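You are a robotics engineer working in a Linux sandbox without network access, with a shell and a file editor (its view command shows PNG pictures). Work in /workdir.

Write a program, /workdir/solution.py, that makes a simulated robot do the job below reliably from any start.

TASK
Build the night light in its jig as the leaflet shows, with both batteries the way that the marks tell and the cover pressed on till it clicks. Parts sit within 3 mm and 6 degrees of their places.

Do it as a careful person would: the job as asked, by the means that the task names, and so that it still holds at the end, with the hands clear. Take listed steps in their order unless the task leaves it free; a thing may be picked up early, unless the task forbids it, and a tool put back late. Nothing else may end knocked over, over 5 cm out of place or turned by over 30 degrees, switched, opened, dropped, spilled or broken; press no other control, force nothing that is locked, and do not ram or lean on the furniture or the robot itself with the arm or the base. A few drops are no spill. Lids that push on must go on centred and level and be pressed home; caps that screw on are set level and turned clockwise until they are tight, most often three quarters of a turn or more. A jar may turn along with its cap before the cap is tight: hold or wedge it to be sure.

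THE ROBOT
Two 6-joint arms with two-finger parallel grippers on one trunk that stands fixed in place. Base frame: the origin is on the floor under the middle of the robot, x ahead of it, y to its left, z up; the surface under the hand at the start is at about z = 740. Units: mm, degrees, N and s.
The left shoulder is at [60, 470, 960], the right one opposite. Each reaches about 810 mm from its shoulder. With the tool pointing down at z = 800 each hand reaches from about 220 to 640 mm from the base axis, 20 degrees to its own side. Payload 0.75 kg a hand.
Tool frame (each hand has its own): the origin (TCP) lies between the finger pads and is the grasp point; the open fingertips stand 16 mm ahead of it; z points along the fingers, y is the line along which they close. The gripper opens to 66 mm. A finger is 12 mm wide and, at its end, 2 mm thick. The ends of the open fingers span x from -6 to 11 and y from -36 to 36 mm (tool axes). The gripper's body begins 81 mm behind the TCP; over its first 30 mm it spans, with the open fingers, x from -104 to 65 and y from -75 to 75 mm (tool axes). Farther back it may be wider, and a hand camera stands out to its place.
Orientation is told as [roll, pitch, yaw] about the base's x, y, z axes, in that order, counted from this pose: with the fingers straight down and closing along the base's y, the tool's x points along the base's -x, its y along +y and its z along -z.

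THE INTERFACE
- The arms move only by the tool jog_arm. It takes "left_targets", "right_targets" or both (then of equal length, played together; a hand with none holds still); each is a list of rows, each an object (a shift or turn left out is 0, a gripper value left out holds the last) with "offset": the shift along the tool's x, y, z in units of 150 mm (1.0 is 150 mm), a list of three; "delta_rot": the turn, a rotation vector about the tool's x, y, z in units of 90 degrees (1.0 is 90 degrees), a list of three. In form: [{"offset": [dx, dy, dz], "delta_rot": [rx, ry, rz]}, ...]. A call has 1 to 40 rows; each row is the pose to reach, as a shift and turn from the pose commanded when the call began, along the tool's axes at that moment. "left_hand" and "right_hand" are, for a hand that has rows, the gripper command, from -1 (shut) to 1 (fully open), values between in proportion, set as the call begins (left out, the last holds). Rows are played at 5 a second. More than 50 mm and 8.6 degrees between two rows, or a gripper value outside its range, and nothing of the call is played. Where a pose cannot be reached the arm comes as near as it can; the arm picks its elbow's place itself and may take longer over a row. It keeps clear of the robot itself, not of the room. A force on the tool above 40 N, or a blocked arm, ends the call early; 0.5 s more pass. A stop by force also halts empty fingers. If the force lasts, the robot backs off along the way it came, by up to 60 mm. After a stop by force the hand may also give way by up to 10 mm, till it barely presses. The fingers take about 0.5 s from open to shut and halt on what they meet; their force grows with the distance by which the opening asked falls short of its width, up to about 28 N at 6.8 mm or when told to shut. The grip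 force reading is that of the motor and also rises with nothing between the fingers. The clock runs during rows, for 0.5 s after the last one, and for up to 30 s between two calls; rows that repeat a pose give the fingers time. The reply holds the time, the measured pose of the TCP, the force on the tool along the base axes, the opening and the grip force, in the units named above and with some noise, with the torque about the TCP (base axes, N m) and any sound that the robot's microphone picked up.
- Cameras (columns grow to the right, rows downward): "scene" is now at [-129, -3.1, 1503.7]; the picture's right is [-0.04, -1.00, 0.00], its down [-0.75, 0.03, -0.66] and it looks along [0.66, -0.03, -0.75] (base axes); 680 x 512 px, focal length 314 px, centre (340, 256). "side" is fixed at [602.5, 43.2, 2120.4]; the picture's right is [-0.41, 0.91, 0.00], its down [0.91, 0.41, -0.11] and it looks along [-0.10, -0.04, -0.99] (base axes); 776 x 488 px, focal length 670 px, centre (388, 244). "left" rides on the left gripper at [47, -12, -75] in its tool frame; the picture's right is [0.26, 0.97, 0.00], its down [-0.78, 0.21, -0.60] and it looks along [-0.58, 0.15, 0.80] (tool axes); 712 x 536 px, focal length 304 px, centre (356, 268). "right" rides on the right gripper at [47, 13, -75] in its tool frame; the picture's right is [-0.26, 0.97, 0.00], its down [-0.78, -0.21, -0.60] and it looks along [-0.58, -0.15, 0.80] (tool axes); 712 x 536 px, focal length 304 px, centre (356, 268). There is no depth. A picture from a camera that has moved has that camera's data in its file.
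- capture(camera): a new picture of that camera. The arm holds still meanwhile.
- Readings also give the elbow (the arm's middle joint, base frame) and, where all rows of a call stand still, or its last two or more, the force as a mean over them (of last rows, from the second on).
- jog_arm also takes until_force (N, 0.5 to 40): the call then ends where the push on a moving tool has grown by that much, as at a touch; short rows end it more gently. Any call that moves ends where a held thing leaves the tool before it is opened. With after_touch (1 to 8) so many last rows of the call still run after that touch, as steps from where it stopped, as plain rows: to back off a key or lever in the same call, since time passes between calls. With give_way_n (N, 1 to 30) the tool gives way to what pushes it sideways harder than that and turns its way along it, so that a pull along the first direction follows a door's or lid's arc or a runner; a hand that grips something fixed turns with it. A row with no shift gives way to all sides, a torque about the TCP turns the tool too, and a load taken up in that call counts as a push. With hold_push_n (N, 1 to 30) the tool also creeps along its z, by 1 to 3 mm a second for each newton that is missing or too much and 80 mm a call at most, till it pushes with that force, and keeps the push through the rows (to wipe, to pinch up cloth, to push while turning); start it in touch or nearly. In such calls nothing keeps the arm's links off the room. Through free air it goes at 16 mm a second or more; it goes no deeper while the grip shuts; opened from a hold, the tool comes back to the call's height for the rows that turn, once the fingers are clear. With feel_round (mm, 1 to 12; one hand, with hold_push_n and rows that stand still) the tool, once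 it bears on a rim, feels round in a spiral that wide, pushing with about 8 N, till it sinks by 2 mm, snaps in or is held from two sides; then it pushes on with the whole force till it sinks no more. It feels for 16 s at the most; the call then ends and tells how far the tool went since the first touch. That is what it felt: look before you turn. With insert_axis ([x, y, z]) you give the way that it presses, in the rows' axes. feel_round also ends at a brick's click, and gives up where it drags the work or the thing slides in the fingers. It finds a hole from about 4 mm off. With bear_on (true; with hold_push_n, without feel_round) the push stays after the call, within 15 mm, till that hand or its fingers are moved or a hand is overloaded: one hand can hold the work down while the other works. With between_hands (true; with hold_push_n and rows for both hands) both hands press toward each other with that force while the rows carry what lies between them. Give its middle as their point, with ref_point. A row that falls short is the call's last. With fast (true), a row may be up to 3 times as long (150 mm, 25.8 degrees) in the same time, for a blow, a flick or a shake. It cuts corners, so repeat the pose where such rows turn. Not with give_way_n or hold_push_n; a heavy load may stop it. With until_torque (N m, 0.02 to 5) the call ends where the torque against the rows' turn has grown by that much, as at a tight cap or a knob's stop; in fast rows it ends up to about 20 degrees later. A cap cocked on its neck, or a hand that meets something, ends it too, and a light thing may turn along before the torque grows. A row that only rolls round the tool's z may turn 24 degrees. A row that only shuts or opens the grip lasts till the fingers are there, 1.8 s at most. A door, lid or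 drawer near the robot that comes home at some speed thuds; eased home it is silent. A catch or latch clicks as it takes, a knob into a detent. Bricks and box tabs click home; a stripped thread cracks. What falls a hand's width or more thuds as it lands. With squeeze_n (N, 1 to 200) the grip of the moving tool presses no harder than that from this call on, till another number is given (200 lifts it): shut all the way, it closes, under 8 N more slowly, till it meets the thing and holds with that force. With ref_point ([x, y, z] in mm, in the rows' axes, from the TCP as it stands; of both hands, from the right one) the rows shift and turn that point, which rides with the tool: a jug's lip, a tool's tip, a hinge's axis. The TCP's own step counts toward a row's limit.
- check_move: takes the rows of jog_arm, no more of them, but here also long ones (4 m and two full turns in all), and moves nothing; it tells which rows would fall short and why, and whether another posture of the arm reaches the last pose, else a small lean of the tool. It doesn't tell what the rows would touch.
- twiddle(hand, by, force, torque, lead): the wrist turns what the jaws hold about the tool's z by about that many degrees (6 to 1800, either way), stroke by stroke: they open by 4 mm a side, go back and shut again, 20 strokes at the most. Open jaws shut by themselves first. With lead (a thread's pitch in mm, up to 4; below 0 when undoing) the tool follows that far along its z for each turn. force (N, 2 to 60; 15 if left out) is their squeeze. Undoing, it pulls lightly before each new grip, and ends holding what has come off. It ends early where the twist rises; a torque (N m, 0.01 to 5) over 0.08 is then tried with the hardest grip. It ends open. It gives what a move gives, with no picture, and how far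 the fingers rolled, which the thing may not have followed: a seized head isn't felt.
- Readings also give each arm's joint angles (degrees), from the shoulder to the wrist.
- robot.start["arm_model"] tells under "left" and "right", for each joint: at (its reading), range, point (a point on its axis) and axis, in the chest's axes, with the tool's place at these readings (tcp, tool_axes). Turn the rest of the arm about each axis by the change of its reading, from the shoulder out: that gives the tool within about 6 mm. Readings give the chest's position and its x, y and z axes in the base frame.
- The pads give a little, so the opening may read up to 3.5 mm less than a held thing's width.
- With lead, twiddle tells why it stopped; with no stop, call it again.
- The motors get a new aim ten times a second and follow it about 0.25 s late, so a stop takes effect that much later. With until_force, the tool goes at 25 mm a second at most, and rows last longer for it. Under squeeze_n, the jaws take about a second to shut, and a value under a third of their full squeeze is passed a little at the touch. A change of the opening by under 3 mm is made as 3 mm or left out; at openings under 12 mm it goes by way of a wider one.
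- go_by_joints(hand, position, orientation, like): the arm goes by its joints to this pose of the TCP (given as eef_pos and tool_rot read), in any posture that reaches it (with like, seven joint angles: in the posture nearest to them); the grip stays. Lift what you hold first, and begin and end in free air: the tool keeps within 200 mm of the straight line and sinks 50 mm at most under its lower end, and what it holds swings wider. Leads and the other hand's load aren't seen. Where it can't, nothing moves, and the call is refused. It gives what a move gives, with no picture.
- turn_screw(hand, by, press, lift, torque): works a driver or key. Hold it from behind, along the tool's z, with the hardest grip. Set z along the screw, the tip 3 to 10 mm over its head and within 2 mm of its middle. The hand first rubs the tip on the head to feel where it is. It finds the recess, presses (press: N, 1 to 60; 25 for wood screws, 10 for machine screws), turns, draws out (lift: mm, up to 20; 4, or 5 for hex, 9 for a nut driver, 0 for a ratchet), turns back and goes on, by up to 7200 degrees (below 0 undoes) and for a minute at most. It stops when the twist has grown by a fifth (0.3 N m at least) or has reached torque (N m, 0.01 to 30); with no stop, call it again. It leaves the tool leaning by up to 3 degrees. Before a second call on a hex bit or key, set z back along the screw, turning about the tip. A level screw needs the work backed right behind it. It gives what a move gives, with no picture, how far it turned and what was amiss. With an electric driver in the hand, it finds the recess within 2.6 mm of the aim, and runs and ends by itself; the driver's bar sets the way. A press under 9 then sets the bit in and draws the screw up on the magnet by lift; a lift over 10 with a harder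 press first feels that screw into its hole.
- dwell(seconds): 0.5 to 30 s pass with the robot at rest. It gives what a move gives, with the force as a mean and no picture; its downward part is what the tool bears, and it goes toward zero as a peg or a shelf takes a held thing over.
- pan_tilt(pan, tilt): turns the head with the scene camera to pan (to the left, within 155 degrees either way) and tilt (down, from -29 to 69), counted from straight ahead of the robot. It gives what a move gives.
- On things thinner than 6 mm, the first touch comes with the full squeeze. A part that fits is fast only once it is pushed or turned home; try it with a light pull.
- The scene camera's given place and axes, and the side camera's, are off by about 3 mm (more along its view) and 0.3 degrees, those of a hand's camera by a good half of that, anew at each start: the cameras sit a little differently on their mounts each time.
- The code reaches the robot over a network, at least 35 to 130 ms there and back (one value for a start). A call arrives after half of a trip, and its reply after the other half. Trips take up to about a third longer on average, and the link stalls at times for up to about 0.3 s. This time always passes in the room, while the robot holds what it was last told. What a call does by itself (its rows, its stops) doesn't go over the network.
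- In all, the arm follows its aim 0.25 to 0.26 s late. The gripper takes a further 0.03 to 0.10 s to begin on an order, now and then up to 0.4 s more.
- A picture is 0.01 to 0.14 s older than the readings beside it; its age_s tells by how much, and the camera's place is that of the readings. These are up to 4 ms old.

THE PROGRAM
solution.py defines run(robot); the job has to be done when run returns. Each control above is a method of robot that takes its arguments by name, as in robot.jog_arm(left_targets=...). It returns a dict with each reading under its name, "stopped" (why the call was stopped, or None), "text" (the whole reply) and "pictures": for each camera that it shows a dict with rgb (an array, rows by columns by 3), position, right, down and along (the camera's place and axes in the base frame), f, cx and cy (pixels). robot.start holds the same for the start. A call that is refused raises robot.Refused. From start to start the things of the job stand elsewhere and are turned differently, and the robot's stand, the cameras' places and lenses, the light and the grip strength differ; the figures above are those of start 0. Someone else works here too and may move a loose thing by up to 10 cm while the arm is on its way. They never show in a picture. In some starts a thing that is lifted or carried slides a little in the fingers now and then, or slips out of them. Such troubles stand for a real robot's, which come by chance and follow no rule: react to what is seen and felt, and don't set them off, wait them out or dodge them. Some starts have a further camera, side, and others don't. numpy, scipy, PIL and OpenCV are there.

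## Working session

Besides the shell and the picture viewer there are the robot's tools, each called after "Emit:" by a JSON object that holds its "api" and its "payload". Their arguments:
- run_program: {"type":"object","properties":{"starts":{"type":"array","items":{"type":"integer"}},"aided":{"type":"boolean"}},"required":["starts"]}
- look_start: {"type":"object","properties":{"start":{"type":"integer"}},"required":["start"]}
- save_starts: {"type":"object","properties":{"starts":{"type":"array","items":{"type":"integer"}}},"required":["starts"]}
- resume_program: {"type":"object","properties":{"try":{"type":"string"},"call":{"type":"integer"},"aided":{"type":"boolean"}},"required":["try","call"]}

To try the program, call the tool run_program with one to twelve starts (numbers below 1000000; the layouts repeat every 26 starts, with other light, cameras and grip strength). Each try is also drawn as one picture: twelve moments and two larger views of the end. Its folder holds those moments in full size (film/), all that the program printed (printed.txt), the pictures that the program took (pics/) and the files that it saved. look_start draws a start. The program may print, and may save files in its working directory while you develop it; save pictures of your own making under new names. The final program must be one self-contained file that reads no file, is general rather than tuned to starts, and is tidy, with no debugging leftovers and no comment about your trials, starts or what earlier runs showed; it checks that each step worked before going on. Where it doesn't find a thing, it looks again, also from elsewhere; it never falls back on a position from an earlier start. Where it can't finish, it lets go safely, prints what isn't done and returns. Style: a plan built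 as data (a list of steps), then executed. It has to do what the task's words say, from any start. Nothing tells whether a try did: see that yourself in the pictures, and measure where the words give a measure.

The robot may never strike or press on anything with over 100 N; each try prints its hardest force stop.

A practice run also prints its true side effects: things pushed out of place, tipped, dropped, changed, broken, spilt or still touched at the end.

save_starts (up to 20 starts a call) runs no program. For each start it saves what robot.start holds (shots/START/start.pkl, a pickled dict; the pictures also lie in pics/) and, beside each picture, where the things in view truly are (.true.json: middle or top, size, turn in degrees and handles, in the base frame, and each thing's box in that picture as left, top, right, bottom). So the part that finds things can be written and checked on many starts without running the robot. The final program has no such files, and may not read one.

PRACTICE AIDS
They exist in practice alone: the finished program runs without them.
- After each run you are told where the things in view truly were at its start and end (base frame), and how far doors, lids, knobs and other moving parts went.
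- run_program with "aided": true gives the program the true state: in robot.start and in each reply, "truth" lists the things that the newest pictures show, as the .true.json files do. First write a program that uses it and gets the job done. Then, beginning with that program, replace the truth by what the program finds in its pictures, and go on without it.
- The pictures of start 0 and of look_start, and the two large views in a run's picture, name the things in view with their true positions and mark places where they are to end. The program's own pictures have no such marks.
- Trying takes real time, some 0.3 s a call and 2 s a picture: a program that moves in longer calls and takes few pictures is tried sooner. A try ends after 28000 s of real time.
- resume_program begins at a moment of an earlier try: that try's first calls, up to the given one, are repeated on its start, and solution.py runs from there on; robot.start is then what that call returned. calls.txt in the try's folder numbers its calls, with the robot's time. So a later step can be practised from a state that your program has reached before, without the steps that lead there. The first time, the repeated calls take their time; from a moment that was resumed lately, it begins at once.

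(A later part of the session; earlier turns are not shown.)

```bash
cd /workdir && cat src/g_planner.py
```

```text
# ---------------------------------------------------------------- planning

LEANS = np.arange(-72, 73, 6)
BERTH, TIGHT, LEEWAY = 18.0, -0.5, 0.25
LIFTS = sorted(product([(0, 0)] + list(product((7, 14, 24), (0, 1))), repeat=2),
               key=lambda pair: sum(angle * (1 + 0.3 * fold) for angle, fold in pair))
REST_PLACES = [(x, y, yaw) for x in (340, 400) for y in range(-180, 181, 60) for yaw in range(-90, 90, 30)]
RELAY_COST = 5.0
FREE_SIGHT = unit(np.array([-0.27, 0.0, 1.0]))


@dataclass
class Carry:
    """One pick and put: the tool's pose on the part, the fingers' gap before and in the hold, and the pick's stance.

    The part comes from the pose source and is bound for the pose place on the thing base (None: the table).
    """
    name: str
    cost: float
    side: str
    grip: np.ndarray
    opening: float
    width: float
    stance: np.ndarray
    source: np.ndarray
    base: str = None
    place: np.ndarray = None
    setbacks: int = 0


@dataclass
class Leg:
    """One end of a carry: for each stance and grip the tool's pose and its cost, with what the fingers must miss."""
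    tools: np.ndarray
    costs: np.ndarray
    gaps: np.ndarray
    obstacles: list
    leeway: float


def grips_of(holds, margins=((0, 0),), slants=()):
    """Tool poses in the part's frame, with their openings, widths and costs. Both fingertips reach down to the hold."""
    grips = []
    rolls = [(swing(0, angle), np.sin(np.radians(abs(angle))), cost) for angle, cost in either_way(slants)]
    for lean, flip in product(LEANS, (0, 180)):
        tool = swing(1, lean) @ frame(axes=TOOL_DOWN) @ swing(2, flip) @ frame((-3, 0, -12))
        tool = raised(tool, -apply(tool, [(-2, 0, 16), (8, 0, 16)])[:, 2].min())
        awkward = (lean / 45) ** 2 + max(-tool[2, 0], 0) * 2.5
        for (x, y, z, yaw, width, cost), (roll, sine, slant_cost) in product(holds, rolls):
            pose = placed(x, y, z - sine * width / 2, yaw) @ roll @ tool
            grips += [(pose, width + margin, width, awkward + cost + slant_cost + extra) for margin, extra in margins]
    return [np.array(column) for column in zip(*grips)]


def release_gap(width):
    return np.clip(width + 7, 13, 66)


class Planner:
    """Chooses grips, viewpoints and routes. Postures here are true ones: readings plus their errors."""

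    def __init__(self, eyes):
        self.eyes, self.arms, self.belief, self.kinds = eyes, eyes.arms, eyes.belief, eyes.kinds
        self.grips = {name: grips_of(kind.holds, kind.margins, kind.slants) for name, kind in self.kinds.items() if kind.holds}
        self.gripper, self.shunned = gripper_points(), {side: [] for side in SIDES}
        self.skins = {name: skin(self.kinds[name].hull, 8) for name in self.grips}

    def posture(self, side):
        return self.arms[side].joints + self.belief.local[side]

    def strain(self, side, postures, leeway=0.0):
        return strain(postures - self.belief.local[side], leeway)

    def shun(self, side):
        """Makes postures like an arm's present one dearer, so that a fresh try goes another way."""
        self.shunned[side].append(wrist_of(self.belief.pose(side)))

    def held(self, side):
        return next((name for name in self.eyes.known() if self.belief.parent[name] == f"{side} hand"), None)

    def obstacles(self, without=()):
        names = [name for name in self.eyes.known()
                 if name not in without and name not in (self.held("left"), self.held("right"))]
        return [(ROOM, np.eye(4))] + [(self.kinds[name].hull, self.belief.pose(name)) for name in names]

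    def arm_as_obstacle(self, side, posture=None):
        frames, part = links(side, self.posture(side) if posture is None else posture), self.held(side)
        shapes = [(finger_solids(round(self.arms[side].gap)) + GRIPPER_BODY, frames[6]),
                  ([box(0, 0, 80, 90, -30, FOREARM + 40, "finger")], frames[2])]
        return shapes + ([(self.kinds[part].hull, frames[6] @ self.belief.local[part])] if part else [])

    def clearance(self, side, postures, gap, obstacles, load=None, far=30.0):
        """The least room that the arm, and the points of a load on it, have in each posture, up to far."""
        points, shifts, radii = self.gripper
        if load is not None:
            points, shifts, radii = np.vstack([points, load]), np.vstack([shifts, 0 * load]), np.r_[radii, 0 * load[:, 0]]
        points = points + np.reshape(gap, (-1, 1, 1)) * shifts
        frames = links(side, np.atleast_2d(postures))
        forearm = np.linspace(frames[2][:, :3, 3], frames[3][:, :3, 3], 9, axis=1)
        hand = points @ np.swapaxes(frames[6][:, :3, :3], 1, 2) + frames[6][:, None, :3, 3]
        room = np.full(len(hand), float(far))
        for points, radii in ((hand, radii), (forearm, np.full(9, 48.0))):
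            (xs, ys, zs), reach = np.moveaxis(points, -1, 0).copy(), radii.max() + far
            for solids, pose in obstacles:
                corners = apply(pose, np.vstack([solid.corners for solid in solids]))
                low, high = corners.min(0) - reach, corners.max(0) + reach
                rows, columns = np.nonzero((zs < high[2]) & (zs > low[2]) & (xs < high[0]) & (xs > low[0])
                                           & (ys < high[1]) & (ys > low[1]))
                if len(rows):
                    local = apply(inv(pose), points[rows, columns])
                    np.minimum.at(room, rows, np.min([solid.clearance(local) for solid in solids], 0) - radii[columns])
        return room

    def route(self, side, goal, gap):
        """Postures from here to the goal that keep clear of everything, or None."""
        start, part = self.posture(side), self.held(side)
        load = apply(self.belief.local[part], self.skins[part]) if part else None
        other_arm = self.arm_as_obstacle(OTHER[side])
        obstacles = self.obstacles() + other_arm
        ends = self.clearance(side, [start, goal], gap, obstacles, load)
        if ends[1] < 0 or self.clearance(side, goal, gap, other_arm, load)[0] < BERTH:
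            return None
        for lifts in LIFTS:
            tops = [end + angle * np.array([0, -1 - 0.6 * fold, 1.3 * fold, 0, 0.3 * fold, 0])
                    for end, (angle, fold) in zip((start, goal), lifts)]
            stops = [start, *tops, goal]
            way = np.vstack([between(side, a, b, 24) for a, b in zip(stops, stops[1:]) if np.any(a != b)] or [[goal]])
            tools = tool_at(side, np.vstack([start, way]))
            gone = np.cumsum([sum(apart(a, b) * np.array([1, 2])) for a, b in zip(tools, tools[1:])])
            wanted = np.minimum(BERTH, np.minimum(ends[0] + 0.15 * gone, ends[1] + 0.15 * (gone[-1] - gone)) - 2)
            if np.all(self.clearance(side, way, gap, obstacles, load) >= wanted):
                return way
        return None

    def crowding(self, side, tools, rise, gaps, obstacles, leeway=0.0):
        """The cost of coming down by rise onto each of these tool poses."""
        room, least = np.full(len(tools), 60.0), TIGHT - 6 * leeway
        for lift in np.unique(np.linspace(0, rise, 3)):
            free = np.flatnonzero(room >= least)
            for batch in (free[first:first + 200] for first in range(0, len(free), 200)):
                postures = joints_for(side, raised(tools[batch], lift))
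                room[batch] = np.minimum(room[batch], self.clearance(side, postures, gaps[batch], obstacles, far=3))
        return np.where(room < least, np.inf, np.maximum(3 - room, 0) ** 2 / 2)

    def leg(self, side, name, pose, stances, grips, gaps, obstacles, leeway=0.0):
        turns, costs = stances
        tools = pose @ turns[:, None] @ grips
        strains = [[self.strain(side, joints_for(side, raised(row, rise)), leeway) for row in tools]
                   for rise in (0, self.kinds[name].headroom)]
        dislike = sum(5 * np.exp(-np.sum((wrist_of(tools) - wrist)[..., :2] ** 2, -1) / 30 ** 2) for wrist in self.shunned[side])
        return Leg(tools, costs[:, None] + np.maximum(*strains) + dislike, gaps, obstacles, leeway)

    def cheapest(self, side, name, legs, grip_costs, limit=np.inf):
        """The cost, the best grip and a stance for each leg, or None.

        Crowding is slow to reckon and so is added only where it may change the choice.
        """
        checked = [np.zeros(leg.costs.shape, bool) for leg in legs]
        while True:
            totals = grip_costs + sum(leg.costs.min(0) for leg in legs)
            grips = np.argsort(totals)[:40]
            grips = grips[totals[grips] < limit]
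            if not len(grips):
                return None
            stances = [np.argmin(leg.costs[:, grips], 0) for leg in legs]
            waiting = [~done[stance, grips] for done, stance in zip(checked, stances)]
            if not any(wait[0] for wait in waiting):
                return totals[grips[0]], grips[0], [stance[0] for stance in stances]
            for leg, done, stance, wait in zip(legs, checked, stances, waiting):
                chosen = stance[wait], grips[wait]
                leg.costs[chosen] += self.crowding(side, leg.tools[chosen], self.kinds[name].headroom, leg.gaps[chosen[1]],
                                                   leg.obstacles, leg.leeway)
                done[chosen] = True

    def carry(self, name, source, target, limit=np.inf, without=()):
        """The best way for one hand to take a part from one pose to another."""
        kind, (grips, openings, widths, costs) = self.kinds[name], self.grips[name]
        others, best = self.obstacles((name, *without)), None
        for side in SIDES:
            legs = [self.leg(side, name, source, kind.picks, grips, openings, others + [(kind.hull, source)]),
                    self.leg(side, name, target, kind.puts, grips, release_gap(widths), others)]
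            found = self.cheapest(side, name, legs, costs, best.cost if best else limit)
            if found:
                cost, grip, (stance, _) = found
                best = Carry(name, cost, side, grips[grip], openings[grip], widths[grip], kind.picks[0][stance], source)
        return best

    def rests(self, name):
        """Poses on free parts of the table, near the robot."""
        kind, others = self.kinds[name], self.obstacles((name,))[1:]
        for (x, y, yaw), end in product(REST_PLACES, (0,) if kind.two_ended else (0, 180)):
            rest = placed(x, y, TABLE_TOP - kind.hull[0].corners[:, 2].min(), yaw + end)
            points = apply(rest, self.skins[name])
            if points[:, 0].min() > 280 and all(solid.clearance(apply(inv(pose), points)).min() > 30
                                                for solids, pose in others for solid in solids):
                yield rest

    def relay(self, name, target, limit=np.inf):
        """The first of two carries to the target, by way of a place on the table."""
        kind, (grips, openings, widths, costs), others = self.kinds[name], self.grips[name], self.obstacles((name,))
        source, rests, hopes, best = self.belief.pose(name), list(self.rests(name)), 0, None
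        for pose, turns, gaps in ((source, kind.picks, openings), (target, kind.puts, release_gap(widths))):
            cheapest = np.full(len(rests), np.inf)
            for side in SIDES:
                leg = self.leg(side, name, pose, turns, grips, gaps, others)
                totals = costs + leg.costs.min(0)
                usable = np.argsort(totals)[:min(3000, np.isfinite(totals).sum())]
                tools = leg.tools[leg.costs.argmin(0)[usable], usable]
                totals = totals[usable] + np.minimum(self.crowding(side, tools, 0, gaps[usable], others), 30)
                cheapest = np.minimum(cheapest, [np.min(totals + self.strain(side, joints_for(side, rest @ grips[usable])),
                                                        initial=np.inf) for rest in rests])
            hopes += cheapest
        for hope, rest in sorted(zip(hopes, rests), key=itemgetter(0))[:8]:
            first = self.carry(name, source, rest, limit) if hope < limit else None
            second = first and self.carry(name, rest, target, limit - first.cost)
            if second:
                best, first.place, limit = first, rest, first.cost + second.cost - 1
        return best

    def first_carry(self, name, target):
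        """The carry to make now: to the target, or to a place on the table from which that goes better."""
        direct = self.carry(name, self.belief.pose(name), target)
        limit = (direct.cost if direct else np.inf) - RELAY_COST
        return direct if name in PANES or limit < 3 else self.relay(name, target, limit) or direct

    def in_the_way(self, name, other):
        """Whether a part can't be taken anywhere as things are, but could without the other one."""
        source = self.belief.pose(name)
        return not self.carry(name, source, source) and bool(self.carry(name, source, source, without=(other,)))

    def put(self, carry, target):
        """The cost and the stance with which the part in the hand gets best to a target, or None."""
        name, puts = carry.name, self.kinds[carry.name].puts
        leg = self.leg(carry.side, name, target, puts, inv(self.belief.local[name])[None],
                       release_gap(np.array([carry.width])), self.obstacles(), LEEWAY)
        found = self.cheapest(carry.side, name, [leg], np.zeros(1))
        return found and (found[0], puts[0][found[2][0]])

    def nearest_rest(self, carry):
        """A free place on the table for the part in the hand, or else the one that it came from."""
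        here = self.belief.pose(carry.name)
        rests = sorted(self.rests(carry.name), key=lambda rest: np.dot(apart(here, rest), [1, 2]))
        offers = [(put[0], rest) for rest in rests[:60] if (put := self.put(carry, rest))]
        return min(offers, key=itemgetter(0))[1] if offers else carry.source

    def touch(self, name, near):
        """A hand, its pose on a part and its gap for pressing that home, or None; the near hand is preferred."""
        kind, offers = self.kinds[name], []
        grips, gaps, _, costs = grips_of(kind.presses)
        for side in SIDES:
            leg = self.leg(side, name, self.belief.pose(name), kind.picks, grips, gaps, self.obstacles((name,)))
            if found := self.cheapest(side, name, [leg], costs + 2 * (side != near)):
                cost, grip, (stance,) = found
                offers.append((cost, side, kind.picks[0][stance] @ grips[grip], gaps[grip]))
        return min(offers, key=itemgetter(0))[1:] if offers else None

    def viewpoint(self, side, point, towards, distance, obstacles):
        """A posture whose camera looks at a point from about this distance, about in this direction."""
        mount = self.belief.local[f"{side} camera"][:3, 3]
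        azimuth, lean, twist, farther = np.array(list(product(
            range(0, 360, 30), range(0, 81, 16), range(0, 360, 20), (1, 1.2, 1.5, 1.9)))).T
        tools = swing(2, azimuth) @ swing(1, lean) @ swing(2, twist) @ frame(axes=TOOL_DOWN)
        sights = tools[:, :3, :3] @ FREE_SIGHT
        tools[:, :3, 3] = point - distance * farther[:, None] * sights - tools[:, :3, :3] @ mount
        postures = joints_for(side, tools)
        costs = 12 * np.sum((sights - unit(towards)) ** 2, 1) + 6 * (farther - 1) + self.strain(side, postures)
        costs += np.abs(postures - self.posture(side)).max(1) / 60
        best = [index for index in np.argsort(costs)[:600] if np.isfinite(costs[index])]
        for first in range(0, len(best), 40):
            batch = postures[best[first:first + 40]]
            clear = self.clearance(side, batch, 66, obstacles) > BERTH + 6
            if clear.any():
                return batch[np.argmax(clear)]
        return None
```

```bash
cd /workdir && cat src/i_builder.py
```

```text
# ---------------------------------------------------------------- the job

SEATS = {**{name: ("jig", placed(bay, 0, 25)) for name, bay in zip(BATTERIES, BAYS)},
         "light bar": ("jig", placed(0, 0, 33)), "cover": ("jig", placed(0, 0, 13.8)),
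         **{name: ("cover", placed(0, y, 42.4 - TAB_DEPTH)) for name, y in zip(PANES, (-12, 0, 12))}}
IN_SEAT = spread(0.5, 0.5, 0.3, 0.3, 0.2, 0.3)
LOOSE_PARTS = ("cover", "light bar") + BATTERIES
HEAD_POSES = ((0, 49), (18, 42), (-18, 42))
JIG_VIEWS = (((0.5, -0.6, -1), 260), ((0.7, -0.2, -0.9), 200), ((0.2, -0.5, -1), 170))
SCAN_SPOTS = ((400, 120), (400, 340), (640, 340), (640, 120))
FEELERS = [(0, 0)] * 3 + [(0, 0.6), (0, -0.6), (0.8, 0), (-0.8, 0), (0, 1.1), (0, -1.1), (0, 0)]
ROUNDS = 20


class Builder:
    """The actions of the plan. Each does what is next for its aim, and returns True once it has checked that."""

    def __init__(self, robot):
        self.arms = Arms(robot)
        self.kinds, self.belief = make_kinds(), Belief(self.arms)
        self.eyes = Eyes(self.arms, self.belief, self.kinds)
        self.planner = Planner(self.eyes)
        self.hands = Hands(self.planner)
        self.seats, self.reds = dict(SEATS), np.zeros(len(BAYS))
        self.carry, self.last_side, self.clicked, self.presses = None, "left", set(), Counter()

    def carry_out(self, action, *details):
        """Repeats an action till it has worked; gives what went wrong last if it never does."""
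        reason = "it would not stay in place"
        for _ in range(ROUNDS):
            try:
                self.steady()
                if action(self, *details):
                    return None
            except Trouble as trouble:
                reason = str(trouble)
                self.planner.shun(self.last_side)
        return reason

    def steady(self):
        """Takes up the arms again after a stop, and notices a part that has left the fingers."""
        for side in SIDES:
            if self.arms[side].aim is None:
                self.arms.relax(side)
        self.eyes.update()
        if self.carry and not self.gripped(self.carry):
            name = self.carry.name
            self.release(None)
            self.belief.loosen(name, loose_doubt(name))

    # -------------------------------- getting ready

    def make_way(self):
        for side in sorted(SIDES, key=lambda side: -SIDES[side] * self.belief.pose(side)[1, 3]):
            self.arms.go(side, PARKED)
        return all(np.abs(self.arms[side].joints - PARKED).max() < 8 for side in SIDES)

    def survey(self, names):
        """Looks for things with the head camera, from several sides if need be."""
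        for pan, tilt in HEAD_POSES:
            if missing := [name for name in names if name not in self.belief.local]:
                self.arms.call("pan_tilt", pan=pan, tilt=tilt)
                self.eyes.survey(missing)

    def take_stock(self):
        self.survey(FIXTURES + ("leaflet",) + LOOSE_PARTS)
        if any(name not in self.belief.local for name in FIXTURES):
            raise Trouble("the jig, the tray or the rack is not in sight")
        found = [name for name in BATTERIES if name in self.belief.local]
        for name, pose in zip(found, sorted(map(self.belief.pose, found), key=lambda pose: -pose[1, 3])):
            self.belief.put(name, pose, loose_doubt(name))
        return True

    def study_jig(self, side):
        """Learns an arm's errors from pictures of its own fingers and of the jig, and reads the marks in the bays."""
        for gap in (44, 66):
            self.hands.grip(side, gap)
            self.eyes.track(self.eyes.capture(side), side, f"{side} hand")
        sightings = 0
        for towards, distance in JIG_VIEWS:
            if sightings < 2 or np.abs(self.reds).min() < 0.15:
                self.hands.watch(side, apply(self.belief.pose("jig"), 18 * Z), towards * np.array([1, SIDES[side], 1]), distance)
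                if self.eyes.look(side, "jig"):
                    sightings += 1
                    self.reds += [self.eyes.redness(side, bay + MARK_REACH) - self.eyes.redness(side, bay - MARK_REACH)
                                  for bay in BAYS]
        self.hands.park(side)
        if sightings < 2 or np.abs(self.reds).min() < 0.15:
            raise Trouble("the jig and its marks could not be made out")
        for name, red in zip(BATTERIES, self.reds):
            self.seats[name] = "jig", SEATS[name][1] @ swing(2, 0 if red > 0 else 180)
        return True

    # -------------------------------- finding a part

    def look_down(self, point, distance, lean=0.3):
        """Takes the camera of a near hand over a point; gives that hand."""
        side = self.last_side if abs(point[1]) < 60 else "left" if point[1] > 0 else "right"
        outward = unit((point - SHOULDER * [1, SIDES[side], 1]) * [1, 1, 0])
        self.hands.watch(side, point, lean * outward - Z, distance)
        return side

    def inspect(self, name):
        """Looks at a part from close by, and checks that its loose neighbours still lie where they did."""
        if name not in self.belief.local:
            return False
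        if name in PANES:
            side = self.look_down(apply(self.belief.pose(name), 45 * Z), 190, 0.9)
            return self.eyes.look(side, "cover", name)
        side = self.look_down(self.belief.pose(name)[:3, 3], 180)
        seen = self.eyes.look(side, name)
        for other in LOOSE_PARTS:
            if other != name and other in self.belief.local and self.belief.parent[other] is None:
                pose = self.belief.pose(other)
                if self.eyes.track(self.eyes.view, side, other) is False and not self.eyes.search(side, other):
                    self.belief.put(other, pose, loose_doubt(other))
        return seen or self.eyes.search(side, name) and self.eyes.look(side, name)

    def guesses(self, name):
        """Puts a missing part at one likely place after another: a pane in its slots, others where the cameras find them."""
        if name in PANES:
            for base, place in (("rack", self.eyes.slots[name]), self.seats[name]):
                self.belief.put(name, place, IN_SLOT, base)
                yield
            return
        self.eyes.forget(name)
        self.survey((name,))
        yield
        for sign, (x, y) in product(SIDES.values(), SCAN_SPOTS):
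            side = self.look_down(np.array([x, sign * y, TABLE_TOP]), 300)
            self.eyes.look(side)
            self.eyes.search(side, name)
            yield

    def on_seat(self, name):
        over, beside = self.misfit(name, self.target(*self.seats[name]))
        return over < self.kinds[name].caught and beside < self.kinds[name].astray

    def locate(self, name):
        """Finds a part. If it was set on its seat and both hands don't see it there, a closer look decides."""
        base = self.seats[name][0]
        set_down = name in self.belief.local and self.belief.parent[name] == base
        if not (set_down and self.look_both(base, name) and self.on_seat(name) or self.inspect(name)):
            self.withdraw()
            if not any(self.inspect(name) for _ in self.guesses(name)):
                raise Trouble(f"the {name} is nowhere to be seen")

    def look_both(self, base, name):
        """Tracks a part and what it is set on, first with the watching hand; tells whether either camera saw it."""
        return any([self.eyes.look(side, base, name) for side in (OTHER[self.last_side], self.last_side)])

    def target(self, base, place):
        return self.belief.pose(base) @ place

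    def misfit(self, name, goal):
        """How far the worse end of a part lies over a pose, and how far beside it."""
        ends = np.outer((-1, 1), self.kinds[name].hull[-1].corners[:, 0].max() * X)
        here, there = apply(self.belief.pose(name), ends), apply(goal, ends)
        offsets = min([here - there, here - there[::-1]][:1 + self.kinds[name].two_ended], key=np.linalg.norm)
        return offsets[:, 2].max(), np.linalg.norm(offsets[:, :2], axis=1).max()

    # -------------------------------- handling a part

    def gripped(self, carry):
        return carry.width - min(5, 0.7 * carry.width) < self.arms[carry.side].gap < 1.05 * carry.width + 4.5

    def line_up(self, side, node, goal, rises, look):
        """Comes down toward a goal in stages, and looks before each."""
        for rise in rises:
            look()
            self.hands.come(side, node, raised(goal(), rise))
            self.hands.trim(side, node, goal(), 0.7)

    def reach(self, side, name, grip, gap, rises):
        """Brings the fingers down to a pose on a part that lies still, and gives how far over it they stay.

        A pane shows only its edge from there, so its slot is watched.
        """
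        hand, planned = f"{side} hand", self.belief.pose(name)

        def goal():
            return self.belief.pose(name) @ grip

        def look():
            if name in PANES:
                self.eyes.look(side, self.belief.parent[name])
            elif self.eyes.look(side, name) is False or max(apart(planned, self.belief.pose(name))) > 8:
                self.hands.rise(side, 25)
                raise Trouble(f"the {name} is not where it was")

        self.last_side = side
        self.hands.grip(side, gap)
        self.hands.travel(side, self.hands.posture_for(side, hand, raised(goal(), self.kinds[name].headroom)))
        self.line_up(side, hand, goal, rises, look)
        self.hands.come(side, hand, raised(goal(), 0.5), rises[-1] - 1)
        self.hands.sink(side, hand, goal())
        return self.hands.height(hand, goal())

    def pick(self, carry):
        name, side, headroom = carry.name, carry.side, self.kinds[carry.name].headroom
        arrived = self.reach(side, name, carry.stance @ carry.grip, carry.opening, (headroom - 9, headroom - 9, 6)) < 3.2
        if arrived:
            self.hands.grip(side, 0)
        if not (arrived and self.gripped(carry)):
            self.hands.grip(side, carry.opening)
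            self.hands.rise(side, headroom)
            self.belief.loosen(name, loose_doubt(name))
            raise Trouble(f"the fingers missed the {name}")
        self.carry, self.presses[name] = carry, 0
        self.eyes.take_hold(side, name, np.abs(np.round(carry.grip[:3, 1])))
        self.hands.rise(side, headroom)

    def release(self, parent):
        """Opens the fingers and draws them off; the part is then taken to rest on the parent."""
        carry = self.carry
        self.hands.grip(carry.side, release_gap(max(carry.width, self.arms[carry.side].gap)))
        self.belief.hang(carry.name, parent, LET_GO)
        self.carry = None
        self.hands.rise(carry.side, self.kinds[carry.name].headroom)

    def bring(self):
        """Carries the part in the hand over its place; gives the stance in which it is to be put there."""
        name, side, target = self.carry.name, self.carry.side, self.target(self.carry.base, self.carry.place)
        put = self.planner.put(self.carry, target)
        if not put:
            raise Trouble(f"the {name} can't be put down as it is held")
        self.hands.travel(side, self.hands.posture_for(side, name, raised(target @ put[1], self.kinds[name].headroom)))
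        self.belief.loosen(name, pad_doubt(self.belief.local[name], SLID) / 4)
        return put[1]

    def lay_down(self):
        name, side, goal = self.carry.name, self.carry.side, self.carry.place @ self.bring()
        self.line_up(side, name, lambda: goal, (12,), lambda: self.eyes.look(side, name))
        self.hands.come(side, name, raised(goal, 2))
        self.hands.sink(side, name, raised(goal, -8))
        self.release(None)

    def insert(self):
        """Sets the part in the hand lightly on its place, again and again till the guides have it, and lets it go."""
        name, side, base = self.carry.name, self.carry.side, self.carry.base
        kind, stance, clicks = self.kinds[name], self.bring(), self.arms.clicks

        def goal():
            return self.target(base, self.carry.place) @ stance

        def look():
            if not self.look_both(base, name) and base != "rack":
                self.belief.loosen(name, pad_doubt(self.belief.local[name], SLID))
                raise Trouble(f"the {name} can't be seen in the hand")

        avoid = [shape for rise in (0, kind.headroom) for shape in
                 self.planner.arm_as_obstacle(side, self.hands.posture_for(side, name, raised(goal(), rise)))]
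        self.hands.watch(OTHER[side], goal()[:3, 3] + kind.entry * Z, kind.sight * np.array([1, SIDES[side], 1]), 200, avoid)
        self.line_up(side, name, goal, (kind.headroom - 9, kind.entry + 7), look)
        look()
        for x, y in FEELERS:
            aim = goal() @ frame((x, y, 0))
            self.hands.come(side, name, raised(aim, kind.entry - 3))
            self.hands.sink(side, name, aim)
            if self.arms.clicks > clicks:
                break
            self.hands.trim(side, name, aim, 0.4)
            self.belief.loosen(f"{side} hand", HAND_PLAY)
            self.belief.loosen(name, pad_doubt(self.belief.local[name], PINCHED) / 2)
            look()
            if self.misfit(name, goal())[0] < kind.caught:
                break
        else:
            raise Trouble(f"the {name} does not go into its place")
        if kind.forces and (self.arms.clicks > clicks or self.arms.push_till_click(side, kind.forces[0])):
            self.clicked.add(name)
        self.release(base)

    def set_aside(self):
        """Gives the part in the hand another place to go to: a pane's slot in the rack, or a free part of the table."""
        carry = self.carry
        if carry.name in PANES:
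            carry.base, carry.place = self.seats[carry.name] if carry.base == "rack" else ("rack", self.eyes.slots[carry.name])
        else:
            carry.base, carry.place = None, self.planner.nearest_rest(carry)

    def deliver(self):
        """Puts the part in the hand where it is bound. After a setback it is lifted clear, and after two set aside."""
        carry = self.carry
        try:
            self.insert() if carry.base else self.lay_down()
        except Trouble:
            self.steady()
            if self.carry:
                over, beside = self.misfit(carry.name, self.target(carry.base, carry.place))
                if beside < 30 and over < self.kinds[carry.name].headroom:
                    self.hands.rise(carry.side, self.kinds[carry.name].headroom - over)
                carry.setbacks += 1
                if carry.setbacks % 2 == 0:
                    self.set_aside()
            raise

    def press(self, name):
        """Presses a part home with the fingertips."""
        self.presses[name] += 1
        if touch := self.planner.touch(name, self.last_side):
            side, grip, gap = touch
            clicks = self.arms.clicks
            self.reach(side, name, grip, gap, (16, 8))
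            if self.arms.clicks > clicks or self.arms.push_till_click(side, self.kinds[name].forces[1]):
                self.clicked.add(name)
            self.hands.rise(side, self.kinds[name].headroom)
            self.belief.loosen(name, 4 * LET_GO)

    def choose_carry(self, name):
        """The next carry for a part, or for another one that lies in its way."""
        if carry := self.planner.first_carry(name, self.target(*self.seats[name])):
            if carry.place is None:
                carry.base, carry.place = self.seats[name]
            return carry
        for other in LOOSE_PARTS:
            if other in self.belief.local and other not in (name, *self.eyes.fixed) and self.planner.in_the_way(name, other):
                self.locate(other)
                if carry := self.planner.relay(other, self.target(*self.seats[other])):
                    return carry
        raise Trouble(f"neither hand can take the {name} to its seat")

    def seat(self, name):
        """Takes a part one stage nearer to its seat. It is there once it has clicked or is seen there."""
        kind, (base, place) = self.kinds[name], self.seats[name]
        if self.carry:
            self.deliver()
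            return False
        if name not in self.clicked:
            self.locate(name)
            if kind.forces and self.on_seat(name) and self.presses[name] < 2:
                self.press(name)
                return False
            if not self.on_seat(name) or self.misfit(name, self.target(base, place))[0] > (1.5 if kind.forces else 3):
                self.pick(self.choose_carry(name))
                return False
        self.belief.put(name, place, IN_SLOT if name in PANES else IN_SEAT, base)
        self.eyes.fixed.add(name)
        return True

    # -------------------------------- ending

    def put_away(self):
        if self.carry:
            if self.carry.base not in (None, "rack"):
                self.set_aside()
            self.deliver()
        return not self.carry

    def let_down(self):
        """Lowers what is still in the hand till something bears it, and lets it go."""
        if self.carry:
            pose = self.belief.pose(self.carry.name)
            self.hands.sink(self.carry.side, self.carry.name, raised(pose, TABLE_TOP - pose[2, 3]))
            self.release(None)
        return True

    def withdraw(self):
        for side in (OTHER[self.last_side], self.last_side):
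            self.hands.park(side)
        return True


PLAN = [("move the arms out of the head camera's view", Builder.make_way),
        ("find the things on the table", Builder.take_stock),
        ("study the jig with the left hand", Builder.study_jig, "left"),
        ("study the jig with the right hand", Builder.study_jig, "right"),
        *[(f"fit the {name}", Builder.seat, name) for name in SEATS],
        ("take the hands clear", Builder.withdraw)]
RETREAT = [Builder.put_away, Builder.let_down, Builder.withdraw]


def run(robot):
    builder = Builder(robot)
    for index, (_, action, *details) in enumerate(PLAN):
        if reason := builder.carry_out(action, *details):
            for last_action in RETREAT:
                builder.carry_out(last_action)
            print(f"Stopped because {reason}. Not done: " + "; ".join(step[0] for step in PLAN[index:]))
            return
    print("The night light is built.")
```

```bash
cd /workdir && cat dev.py && cat ov.py && cat ed.py sm.sh sh.sh && cat t_sur.py
```

```text
import pickle,time,copy,traceback,os
np.set_printoptions(precision=1,suppress=True,linewidth=220)
G=dict(n=0,looks=[],truth=None,calls=[],b=None,pic=0,fits=[])
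class Spy:
    def __init__(s,r): s.r=r;s.start=r.start;s.Refused=r.Refused
    def __getattr__(s,k):
        f=getattr(s.r,k)
        def g(**kw):
            o=f(**kw);G['n']+=1
            if o.get('truth'): G['truth']=o['truth']
            if k=='capture': p=o['pictures'][kw['camera']];G['picture']=dict(p,rgb=cv2.imencode('.png',p['rgb'])[1]);G['pic']+=1
            else: G['calls'].append((G['n'],k,{a:b for a,b in kw.items() if 'targets' not in a},{a:b for a,b in o.items() if a!='pictures'}));G['reply']=o
            if o.get('stopped') or o.get('heard') or 'short' in o['text'] or DEV.get('text'):
                print('   !#%d'%G['n'],k,kw.get('hold_push_n',''),' '.join(l for l in o['text'].split('\n') if not l.startswith(('left','right','t:','chest','head')))[:300])
            return o
        return g
def snap(b):
    return dict(belief=copy.deepcopy(b.belief),arms=copy.deepcopy(b.arms.arms),whites=dict(b.eyes.whites),mounts=dict(b.eyes.mounts),
                eyes=copy.deepcopy({k:v for k,v in b.eyes.__dict__.items() if k not in('arms','kinds','belief','view')}),
                extra=copy.deepcopy({k:(v.__dict__ if isinstance(v,Carry) else v) for k,v in b.__dict__.items() if k not in('arms','kinds','belief','eyes','planner','hands')}),step=G.get('step'))
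def true_of(name,pose):
    best=None
    for t in G['truth'] or []:
        if t['name'].split()[-1]==name.split()[-1] and ('pane' not in name or t['name']==name) or (name=='jig' and 'chassis' in t['name']):
            c=apply(pose,[0,0,{'cover':21.2,'light bar':3.5,'meadow pane':30,'mountain pane':49,'sun pane':68,'jig':24}.get(name,0)]);d=c-t['centre']
            if best is None or np.linalg.norm(d)<np.linalg.norm(best[0]): best=d,(heading(pose)-t['yaw']+90)%180-90
    return '' if best is None else 'vs truth %s %.1f'%(np.round(best[0],1),best[1])
def wrap(cls,name,after=None,before=None):
    if not hasattr(cls,name): return
    f=getattr(cls,name)
    def g(self,*a,**k):
        x=before(self,*a,**k) if before else None
        r=f(self,*a,**k)
        if after: after(self,r,x,*a,**k)
        return r
    g.__name__=name
    setattr(cls,name,g)
def on_capture(s,view,x,side):
    G['looks'].append(dict(n=G['n'],side=side,pic=G['picture'],before=snap(G['b']),truth=G['truth'],tracked=[]))
    print(' look %d (#%d) %s'%(len(G['looks'])-1,G['n'],side))
def pre_track(s,view,side,name,*a): G['fits']=[];return s.belief.relative(side+' camera',name)
def on_track(s,r,x,view,side,name,*a,**k):
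    G['looks'][-1]['after']=snap(G['b'])
    if r is None: return
    G['looks'][-1]['tracked'].append(name)
    if name in s.fixed and r and len(G['fits'])==1 and not DEV.get('all'): return
    print('    %s%d %s %s %s moved %s'%('~' if r and len(G['fits'])==1 else '?',len(G['looks'])-1,name,r,' / '.join('%.2f of %.0f s%.1f'%(f.share,f.expected,f.surprise) for f in G['fits']),np.round(to_twist(inv(x)@s.belief.relative(side+' camera',name)),1)),true_of(name,s.belief.pose(name)) if name in s.kinds else '')
def on_survey(s,r,x,names,*a):
    G['looks'].append(dict(n=G['n'],side='scene',pic=G['picture'],before=x,after=snap(G['b']),truth=G['truth'],tracked=list(names)))
    print(' survey %d (#%d)'%(len(G['looks'])-1,G['n']),'; '.join('%s %s'%(n[:6],'%.0f %.0f %.0f'%(*s.belief.pose(n)[:2,3],heading(s.belief.pose(n))) if n in s.belief.local else 'MISSING') for n in names))
wrap(Eyes,'capture',on_capture)
wrap(Eyes,'fit',lambda s,r,*a,**k:G['fits'].append(r))
wrap(Eyes,'track',on_track,pre_track)
wrap(Eyes,'survey',on_survey,lambda *a:snap(G['b']))
wrap(Eyes,'search',lambda s,r,x,side,name,*a:print('   search',len(G['looks'])-1,name,r,s.belief.pose(name)[:3,3] if r else ''))
wrap(Eyes,'whiter_end',lambda s,r,x,view,side,name:print('    ~whiter %.2f'%r) if r>0.1 else print('    ?whiter %.2f look %d'%(r,len(G['looks'])-1)))
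wrap(Eyes,'take_hold',lambda s,r,x,side,name,*a:print('   gap',s.arms[side].gap,'F',G['reply'][side+'_finger_force'],'off plan',to_twist(s.belief.local[name]@G['b'].carry.grip)))
wrap(Hands,'trim',lambda s,r,x,side,node,goal,share:print('   %s'%('peck' if share<0.5 else '~trim'),to_twist(inv(goal)@s.belief.pose(node))))
wrap(Hands,'travel',lambda s,r,x,side,posture,*a:print('   ~travel #%d'%G['n'],side,np.round(s.belief.pose(side)[:3,3]),'q',np.round(posture)))
def on_misfit(s,r,x,name,goal):
    P=s.belief.pose(name);d=to_twist(inv(goal)@P)
    if abs(d[5])>90: d=to_twist(inv(goal)@P@swing(2,180))
    if r[1]<30: print('   misfit %d over %.1f beside %.1f'%(len(G['looks'])-1,*r),d,true_of(name,P))
wrap(Builder,'misfit',on_misfit)
def tell(c):
    if c is None: return 'NONE'
    g=c.grip;tip=apply(g,[3,0,16])
    return '%s %s w%.0f/%.0f cost %.1f along %.0f z %.0f lean %.0f cam %s roll %.0f %s'%(c.name,c.side,c.width,c.opening,c.cost,tip[0],tip[2],np.degrees(np.arctan2(g[0,2]+g[1,2],-g[2,2])),'up' if g[2,0]>=0 else 'down',np.degrees(np.arcsin(c.stance[2,1]))+np.degrees(np.arcsin(abs(g[2,1]))),'' if c.base else 'REST %s %.0f'%(c.place[:2,3],heading(c.place)))
wrap(Builder,'choose_carry',lambda s,r,x,name,*a:print('   plan',tell(r),'(%.0f s)'%(time.time()-x)),lambda *a:time.time())
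wrap(Arms,'push_till_click',lambda s,r,x,side,forces:print('   pushed',forces,r,'moved',tool_at(side,s[side].joints)[:3,3]-x),lambda s,side,*a:tool_at(side,s[side].joints)[:3,3])
for _n in ('pick','insert','lay_down','release','press','locate','set_aside'):
    wrap(Builder,_n,None,lambda s,*a,_n=_n,**k:print(' -',_n,'#%d'%G['n']))
def on_step(s,action,*details):
    G['step']=([p[1:] for p in PLAN]+[(action,*details)]).index((action,*details));print('==',G['step'],action.__name__,*details,'#%d'%G['n'])
wrap(Builder,'carry_out',None,on_step)
_init=Builder.__init__
def init(s,robot): G['b']=s;_init(s,robot)
Builder.__init__=init
_Trouble_init=Trouble.__init__
def trouble(s,*a): print('   TROUBLE #%d'%G['n'],*a);_Trouble_init(s,*a)
Trouble.__init__=trouble
if DEV.get('until'): del PLAN[DEV['until']:]
if DEV.get('skip'): PLAN[:]=[p for i,p in enumerate(PLAN) if i not in DEV['skip']]
if DEV.get('rounds'): ROUNDS=DEV['rounds']
if DEV.get('patch'): exec(open('/workdir/exp.py').read(),globals());globals()[DEV['patch']]()
_run=run
def resumed(robot):
    global Builder
    name,index=DEV['resume']
    l=pickle.load(open('/workdir/runs/%s/log.pkl'%name,'rb'))['looks'][index];st=l.get('after') or l['before']
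    G['n']=l['n'];read=Arm.read;Arm.read=lambda s,r:setattr(s,'joints',PARKED)
    b=Builder(robot);Arm.read=read
    for s,d in st['arms'].items(): b.arms[s].__dict__.update(d)
    b.belief.__dict__=st['belief'];b.eyes.__dict__.update(st['eyes']);b.__dict__.update(st['extra'])
    if b.carry: b.carry=Carry(**b.carry)
    print('resumed at call',G['n'])
    if DEV.get('exp'):
        exec(open('/workdir/exp.py').read(),globals());globals()[DEV['exp']](b)
    else:
        del PLAN[:DEV.get('step',st['step'])];Builder=lambda r:b;_run(robot)
def run(robot):
    import builtins
    global print
    out=open('dev.txt','w',buffering=1)
    def print(*a):
        builtins.print(*a,file=out)
        if str(a[0]).startswith(('Stopped','The night','Traceback','calls')): builtins.print(str(a[0])[-300:],*a[1:])
    t0=time.time()
    try: (resumed if 'resume' in DEV else _run)(Spy(robot))
    except Exception: print(traceback.format_exc())
    finally:
        b=G['b']
        print('calls',G['n'],'pictures',G['pic'],'real %.0f cpu %.0f'%(time.time()-t0,time.process_time()),'MB',__import__('resource').getrusage(0).ru_maxrss//1000)
        for l in G['looks']:
            for k in('before','after'):
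                if k in l: l[k]=dict(l[k],belief=l[k]['belief'].__dict__,arms={a:v.__dict__ for a,v in l[k]['arms'].items()})
        pickle.dump({k:G.get(k) for k in('looks','calls')},open('log.pkl','wb'))
"""python ov.py run look... : overlays"""
import pickle,sys,glob,os
from core import *
from mont import mont
np.set_printoptions(precision=2,suppress=True,linewidth=200)
class Fake: pass
def load(run): return pickle.load(open(glob.glob(f'/workdir/runs/{run}*/log.pkl')[0] if not os.path.exists(f'/workdir/runs/{run}') else f'/workdir/runs/{run}/log.pkl','rb'))
KINDS=make_kinds()
def restore(l,key='before'):
    st=l.get(key) or l['before']
    import copy;st=copy.deepcopy(st)
    arms=Arms.__new__(Arms);arms.arms={}
    for s,d in st['arms'].items(): a=Arm.__new__(Arm);a.__dict__=d;arms.arms[s]=a
    b=Belief.__new__(Belief);b.__dict__=st['belief']
    e=Eyes(arms,b,KINDS);e.whites=st['whites'];e.mounts=st['mounts'];e.__dict__.update(st.get('eyes',{}))
    pic=dict(l['pic']);pic['rgb']=cv2.imdecode(pic['rgb'],1)
    return e,View(pic,st['whites'].get(l['side'])),pic
def draw(e,view,pic,side,names=None,scale=2,crop=None,size=None,lines=True):
    cam=view.pose if side=='scene' else e.belief.pose(side+' camera')
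    im=cv2.resize(np.ascontiguousarray(pic['rgb'][:,:,::-1]),None,fx=scale,fy=scale,interpolation=cv2.INTER_CUBIC)
    for n in (names or e.known()+([side+' hand'] if side!='scene' else []))*lines:
        solids=e.kinds[n].solids if n in e.kinds else finger_solids(round(2*e.arms[side].gap)/2)
        if n=='leaflet': solids=[Solid(solids[0].corners[:4],solids[0].corners[4:],'led')]
        pts,pix,nor,paints,w=view.trace(solids,inv(cam)@e.belief.pose(n),e.scene(cam,side,(n,)),3)
        for p in pix: cv2.circle(im,tuple(np.round(((p+.5)*scale-.5)*8).astype(int)),7,(255,0,255) if n in FIXTURES else (0,0,255),-1,cv2.LINE_AA,3)
    if crop is not None:
        c=view.project(apply(inv(cam),crop))*scale;c=np.clip(c,np.array(size)/2,np.array(im.shape[1::-1])-np.array(size)/2)
        im=cv2.getRectSubPix(im,size,(float(round(c[0])),float(round(c[1]))))
    return im if side=='scene' else np.ascontiguousarray(im[::-1,::-1])
if __name__=='__main__':
    opts=dict(a.split('=') for a in sys.argv[1:] if '=' in a);ims=[]
    for a in [a for a in sys.argv[1:] if '=' not in a]:
        if not a.isdigit(): L=load(a)['looks'];run=a;continue
        l=L[int(a)];e,view,pic=restore(l,opts.get('key','after'))
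        at=opts.get('at');at=l['tracked'][-1] if at=='last' else at and next(n for n in e.known() if at in n)
        im=draw(e,view,pic,l['side'],None,float(opts.get('scale',1)),at and apply(e.belief.pose(at),[0,0,float(opts.get('z',0))]),tuple(map(int,opts.get('size','600x450').split('x'))),opts.get('lines','1')=='1')
        cv2.putText(im,run.split('start')[-1]+':'+a+l['side'][0],(5,20),0,0.6,(255,0,0),2);ims.append(im)
    mont(ims,'v/m.png',int(opts.get('cols',2)))
def _p(path): return '/workdir/src/'+path+('' if path.endswith('.py') else '.py')
def sub(path,old,new,count=1):
    path=_p(path);s=open(path).read();assert old in s,(path,old[:60]);open(path,'w').write(s.replace(old,new,count))
def span(path,a,b,new):
    path=_p(path);s=open(path).read();i=s.index(a);j=s.index(b,i) if b else len(s);open(path,'w').write(s[:i]+new+s[j:])
#!/bin/bash
# compact summary of a run: ./sm.sh 019
for d in runs/$1*; do python - $d <<'P'
import sys,re
d=sys.argv[1];out=[];cur=''
for l in open(d+'/dev.txt'):
    l=re.sub(' +',' ',l.strip())
    if l.startswith('=='):
        if cur.strip() and ' ' in cur.strip(): out.append(cur)
        w=l.split();cur='['+(w[3][:4] if w[2]=='seat' else w[2])+']'
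    elif l.startswith('plan'):
        m=re.search(r'(left|right) w(\d+)/\d+ cost ([\d.]+).*roll (\S+)',l);cur+=' %s%s'%(m[1][0].upper(),m[3].split('.')[0])+('e' if m[2]=='50' else '')+('r'+m[4] if m[4] not in('0','-0') else '')+('>rest' if 'REST' in l else '')
    elif l.startswith('peck'): cur+='.'
    elif l.startswith('pushed'): cur+=' push+' if 'True' in l else ' push-'
    elif l.startswith('TROUBLE'): cur+=' {%s}'%l[8:90]
    elif l.startswith('!#') and 'snap' not in l: cur+=' <%s>'%l[:110]
    elif l.startswith('- set_aside'): cur+=' ASIDE'
    elif l.startswith('search'): cur+=' srch(%s)'%' '.join(l.split()[1:-3] if 'True' in l else l.split()[1:])
    elif l.startswith('survey') and 'MISSING' in l: cur+=' MISSING(%s)'%','.join(x.split()[-2] for x in l.split(';') if 'MISSING' in x)
    elif l.startswith(('Stopped','The night','calls','Traceback')) or 'Error' in l: cur+=' | '+l[:70]
print(d[5:],' '.join(out+[cur]))
P
done
#!/bin/bash
grep -v -e '^ look' -e '^ *~' -e '^$' runs/$1/dev.txt | sed 's/  */ /g; s/\[ /[/g' | cut -c1-${2:-200}
from ov import *
import core,re
J={}
for p,ls in (((540,0),(0,2,4,9,10,11,18,21,22,23,24)),((540,-100),(1,3,5,7,12,17,19,20,25)),((590,0),(6,)),((590,-50),(8,14,15)),((540,50),(13,16))):
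    for l in ls: J[l]=p
if not os.path.exists('sur.pkl'):
    D=[]
    for r in sorted(glob.glob('runs/0[12]*/log.pkl')):
        s=int(r.split('start')[1].split('/')[0]);l=(pickle.load(open(r,'rb'))['looks'] or [dict(side=0)])[0]
        if l['side']=='scene': D.append((s,l))
    pickle.dump(D,open('sur.pkl','wb'))
D=pickle.load(open('sur.pkl','rb'))
def test(kind,show=False):
    E=[]
    for s,l in D:
        e,v,p=restore(l,'after');v=View(p);x,y=J[s%26];j=e.belief.pose('jig');t=e.belief.pose('tray')
        for n in e.known():
            if n not in('jig','tray'): e.belief.forget(n)
        pl=hunt(v,v.pose,kind,e.hidden(v,v.pose,None,'rack'))
        c,P=pl[0]
        E.append((P[0,3]-(j[0,3]+t[0,3]-10)/2-10,P[1,3]-j[1,3]+250,heading(P)-heading(j),c))
    E=np.array(E)
    if show: print(np.round(E[:,0]))
    print('mean',E.mean(0),'sd',E.std(0),'max',np.abs(E).max(0))
k=rack_kind()
import dataclasses
A=range(-50,51,25);B=range(-70,71,35)
for pz,ay in (((4,10),(-93,-98)),((5,11),(-92,-96)),((6,12),(-91,-95))):
    test(dataclasses.replace(k,signs=(("wood",True,np.vstack([grid((-64,64),B,18)]+[grid(A,(-90,),z) for z in pz])),("wood",False,np.vstack([grid((-85,85),B,6),grid(A,ay,0)])),k.signs[2])),True)
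```

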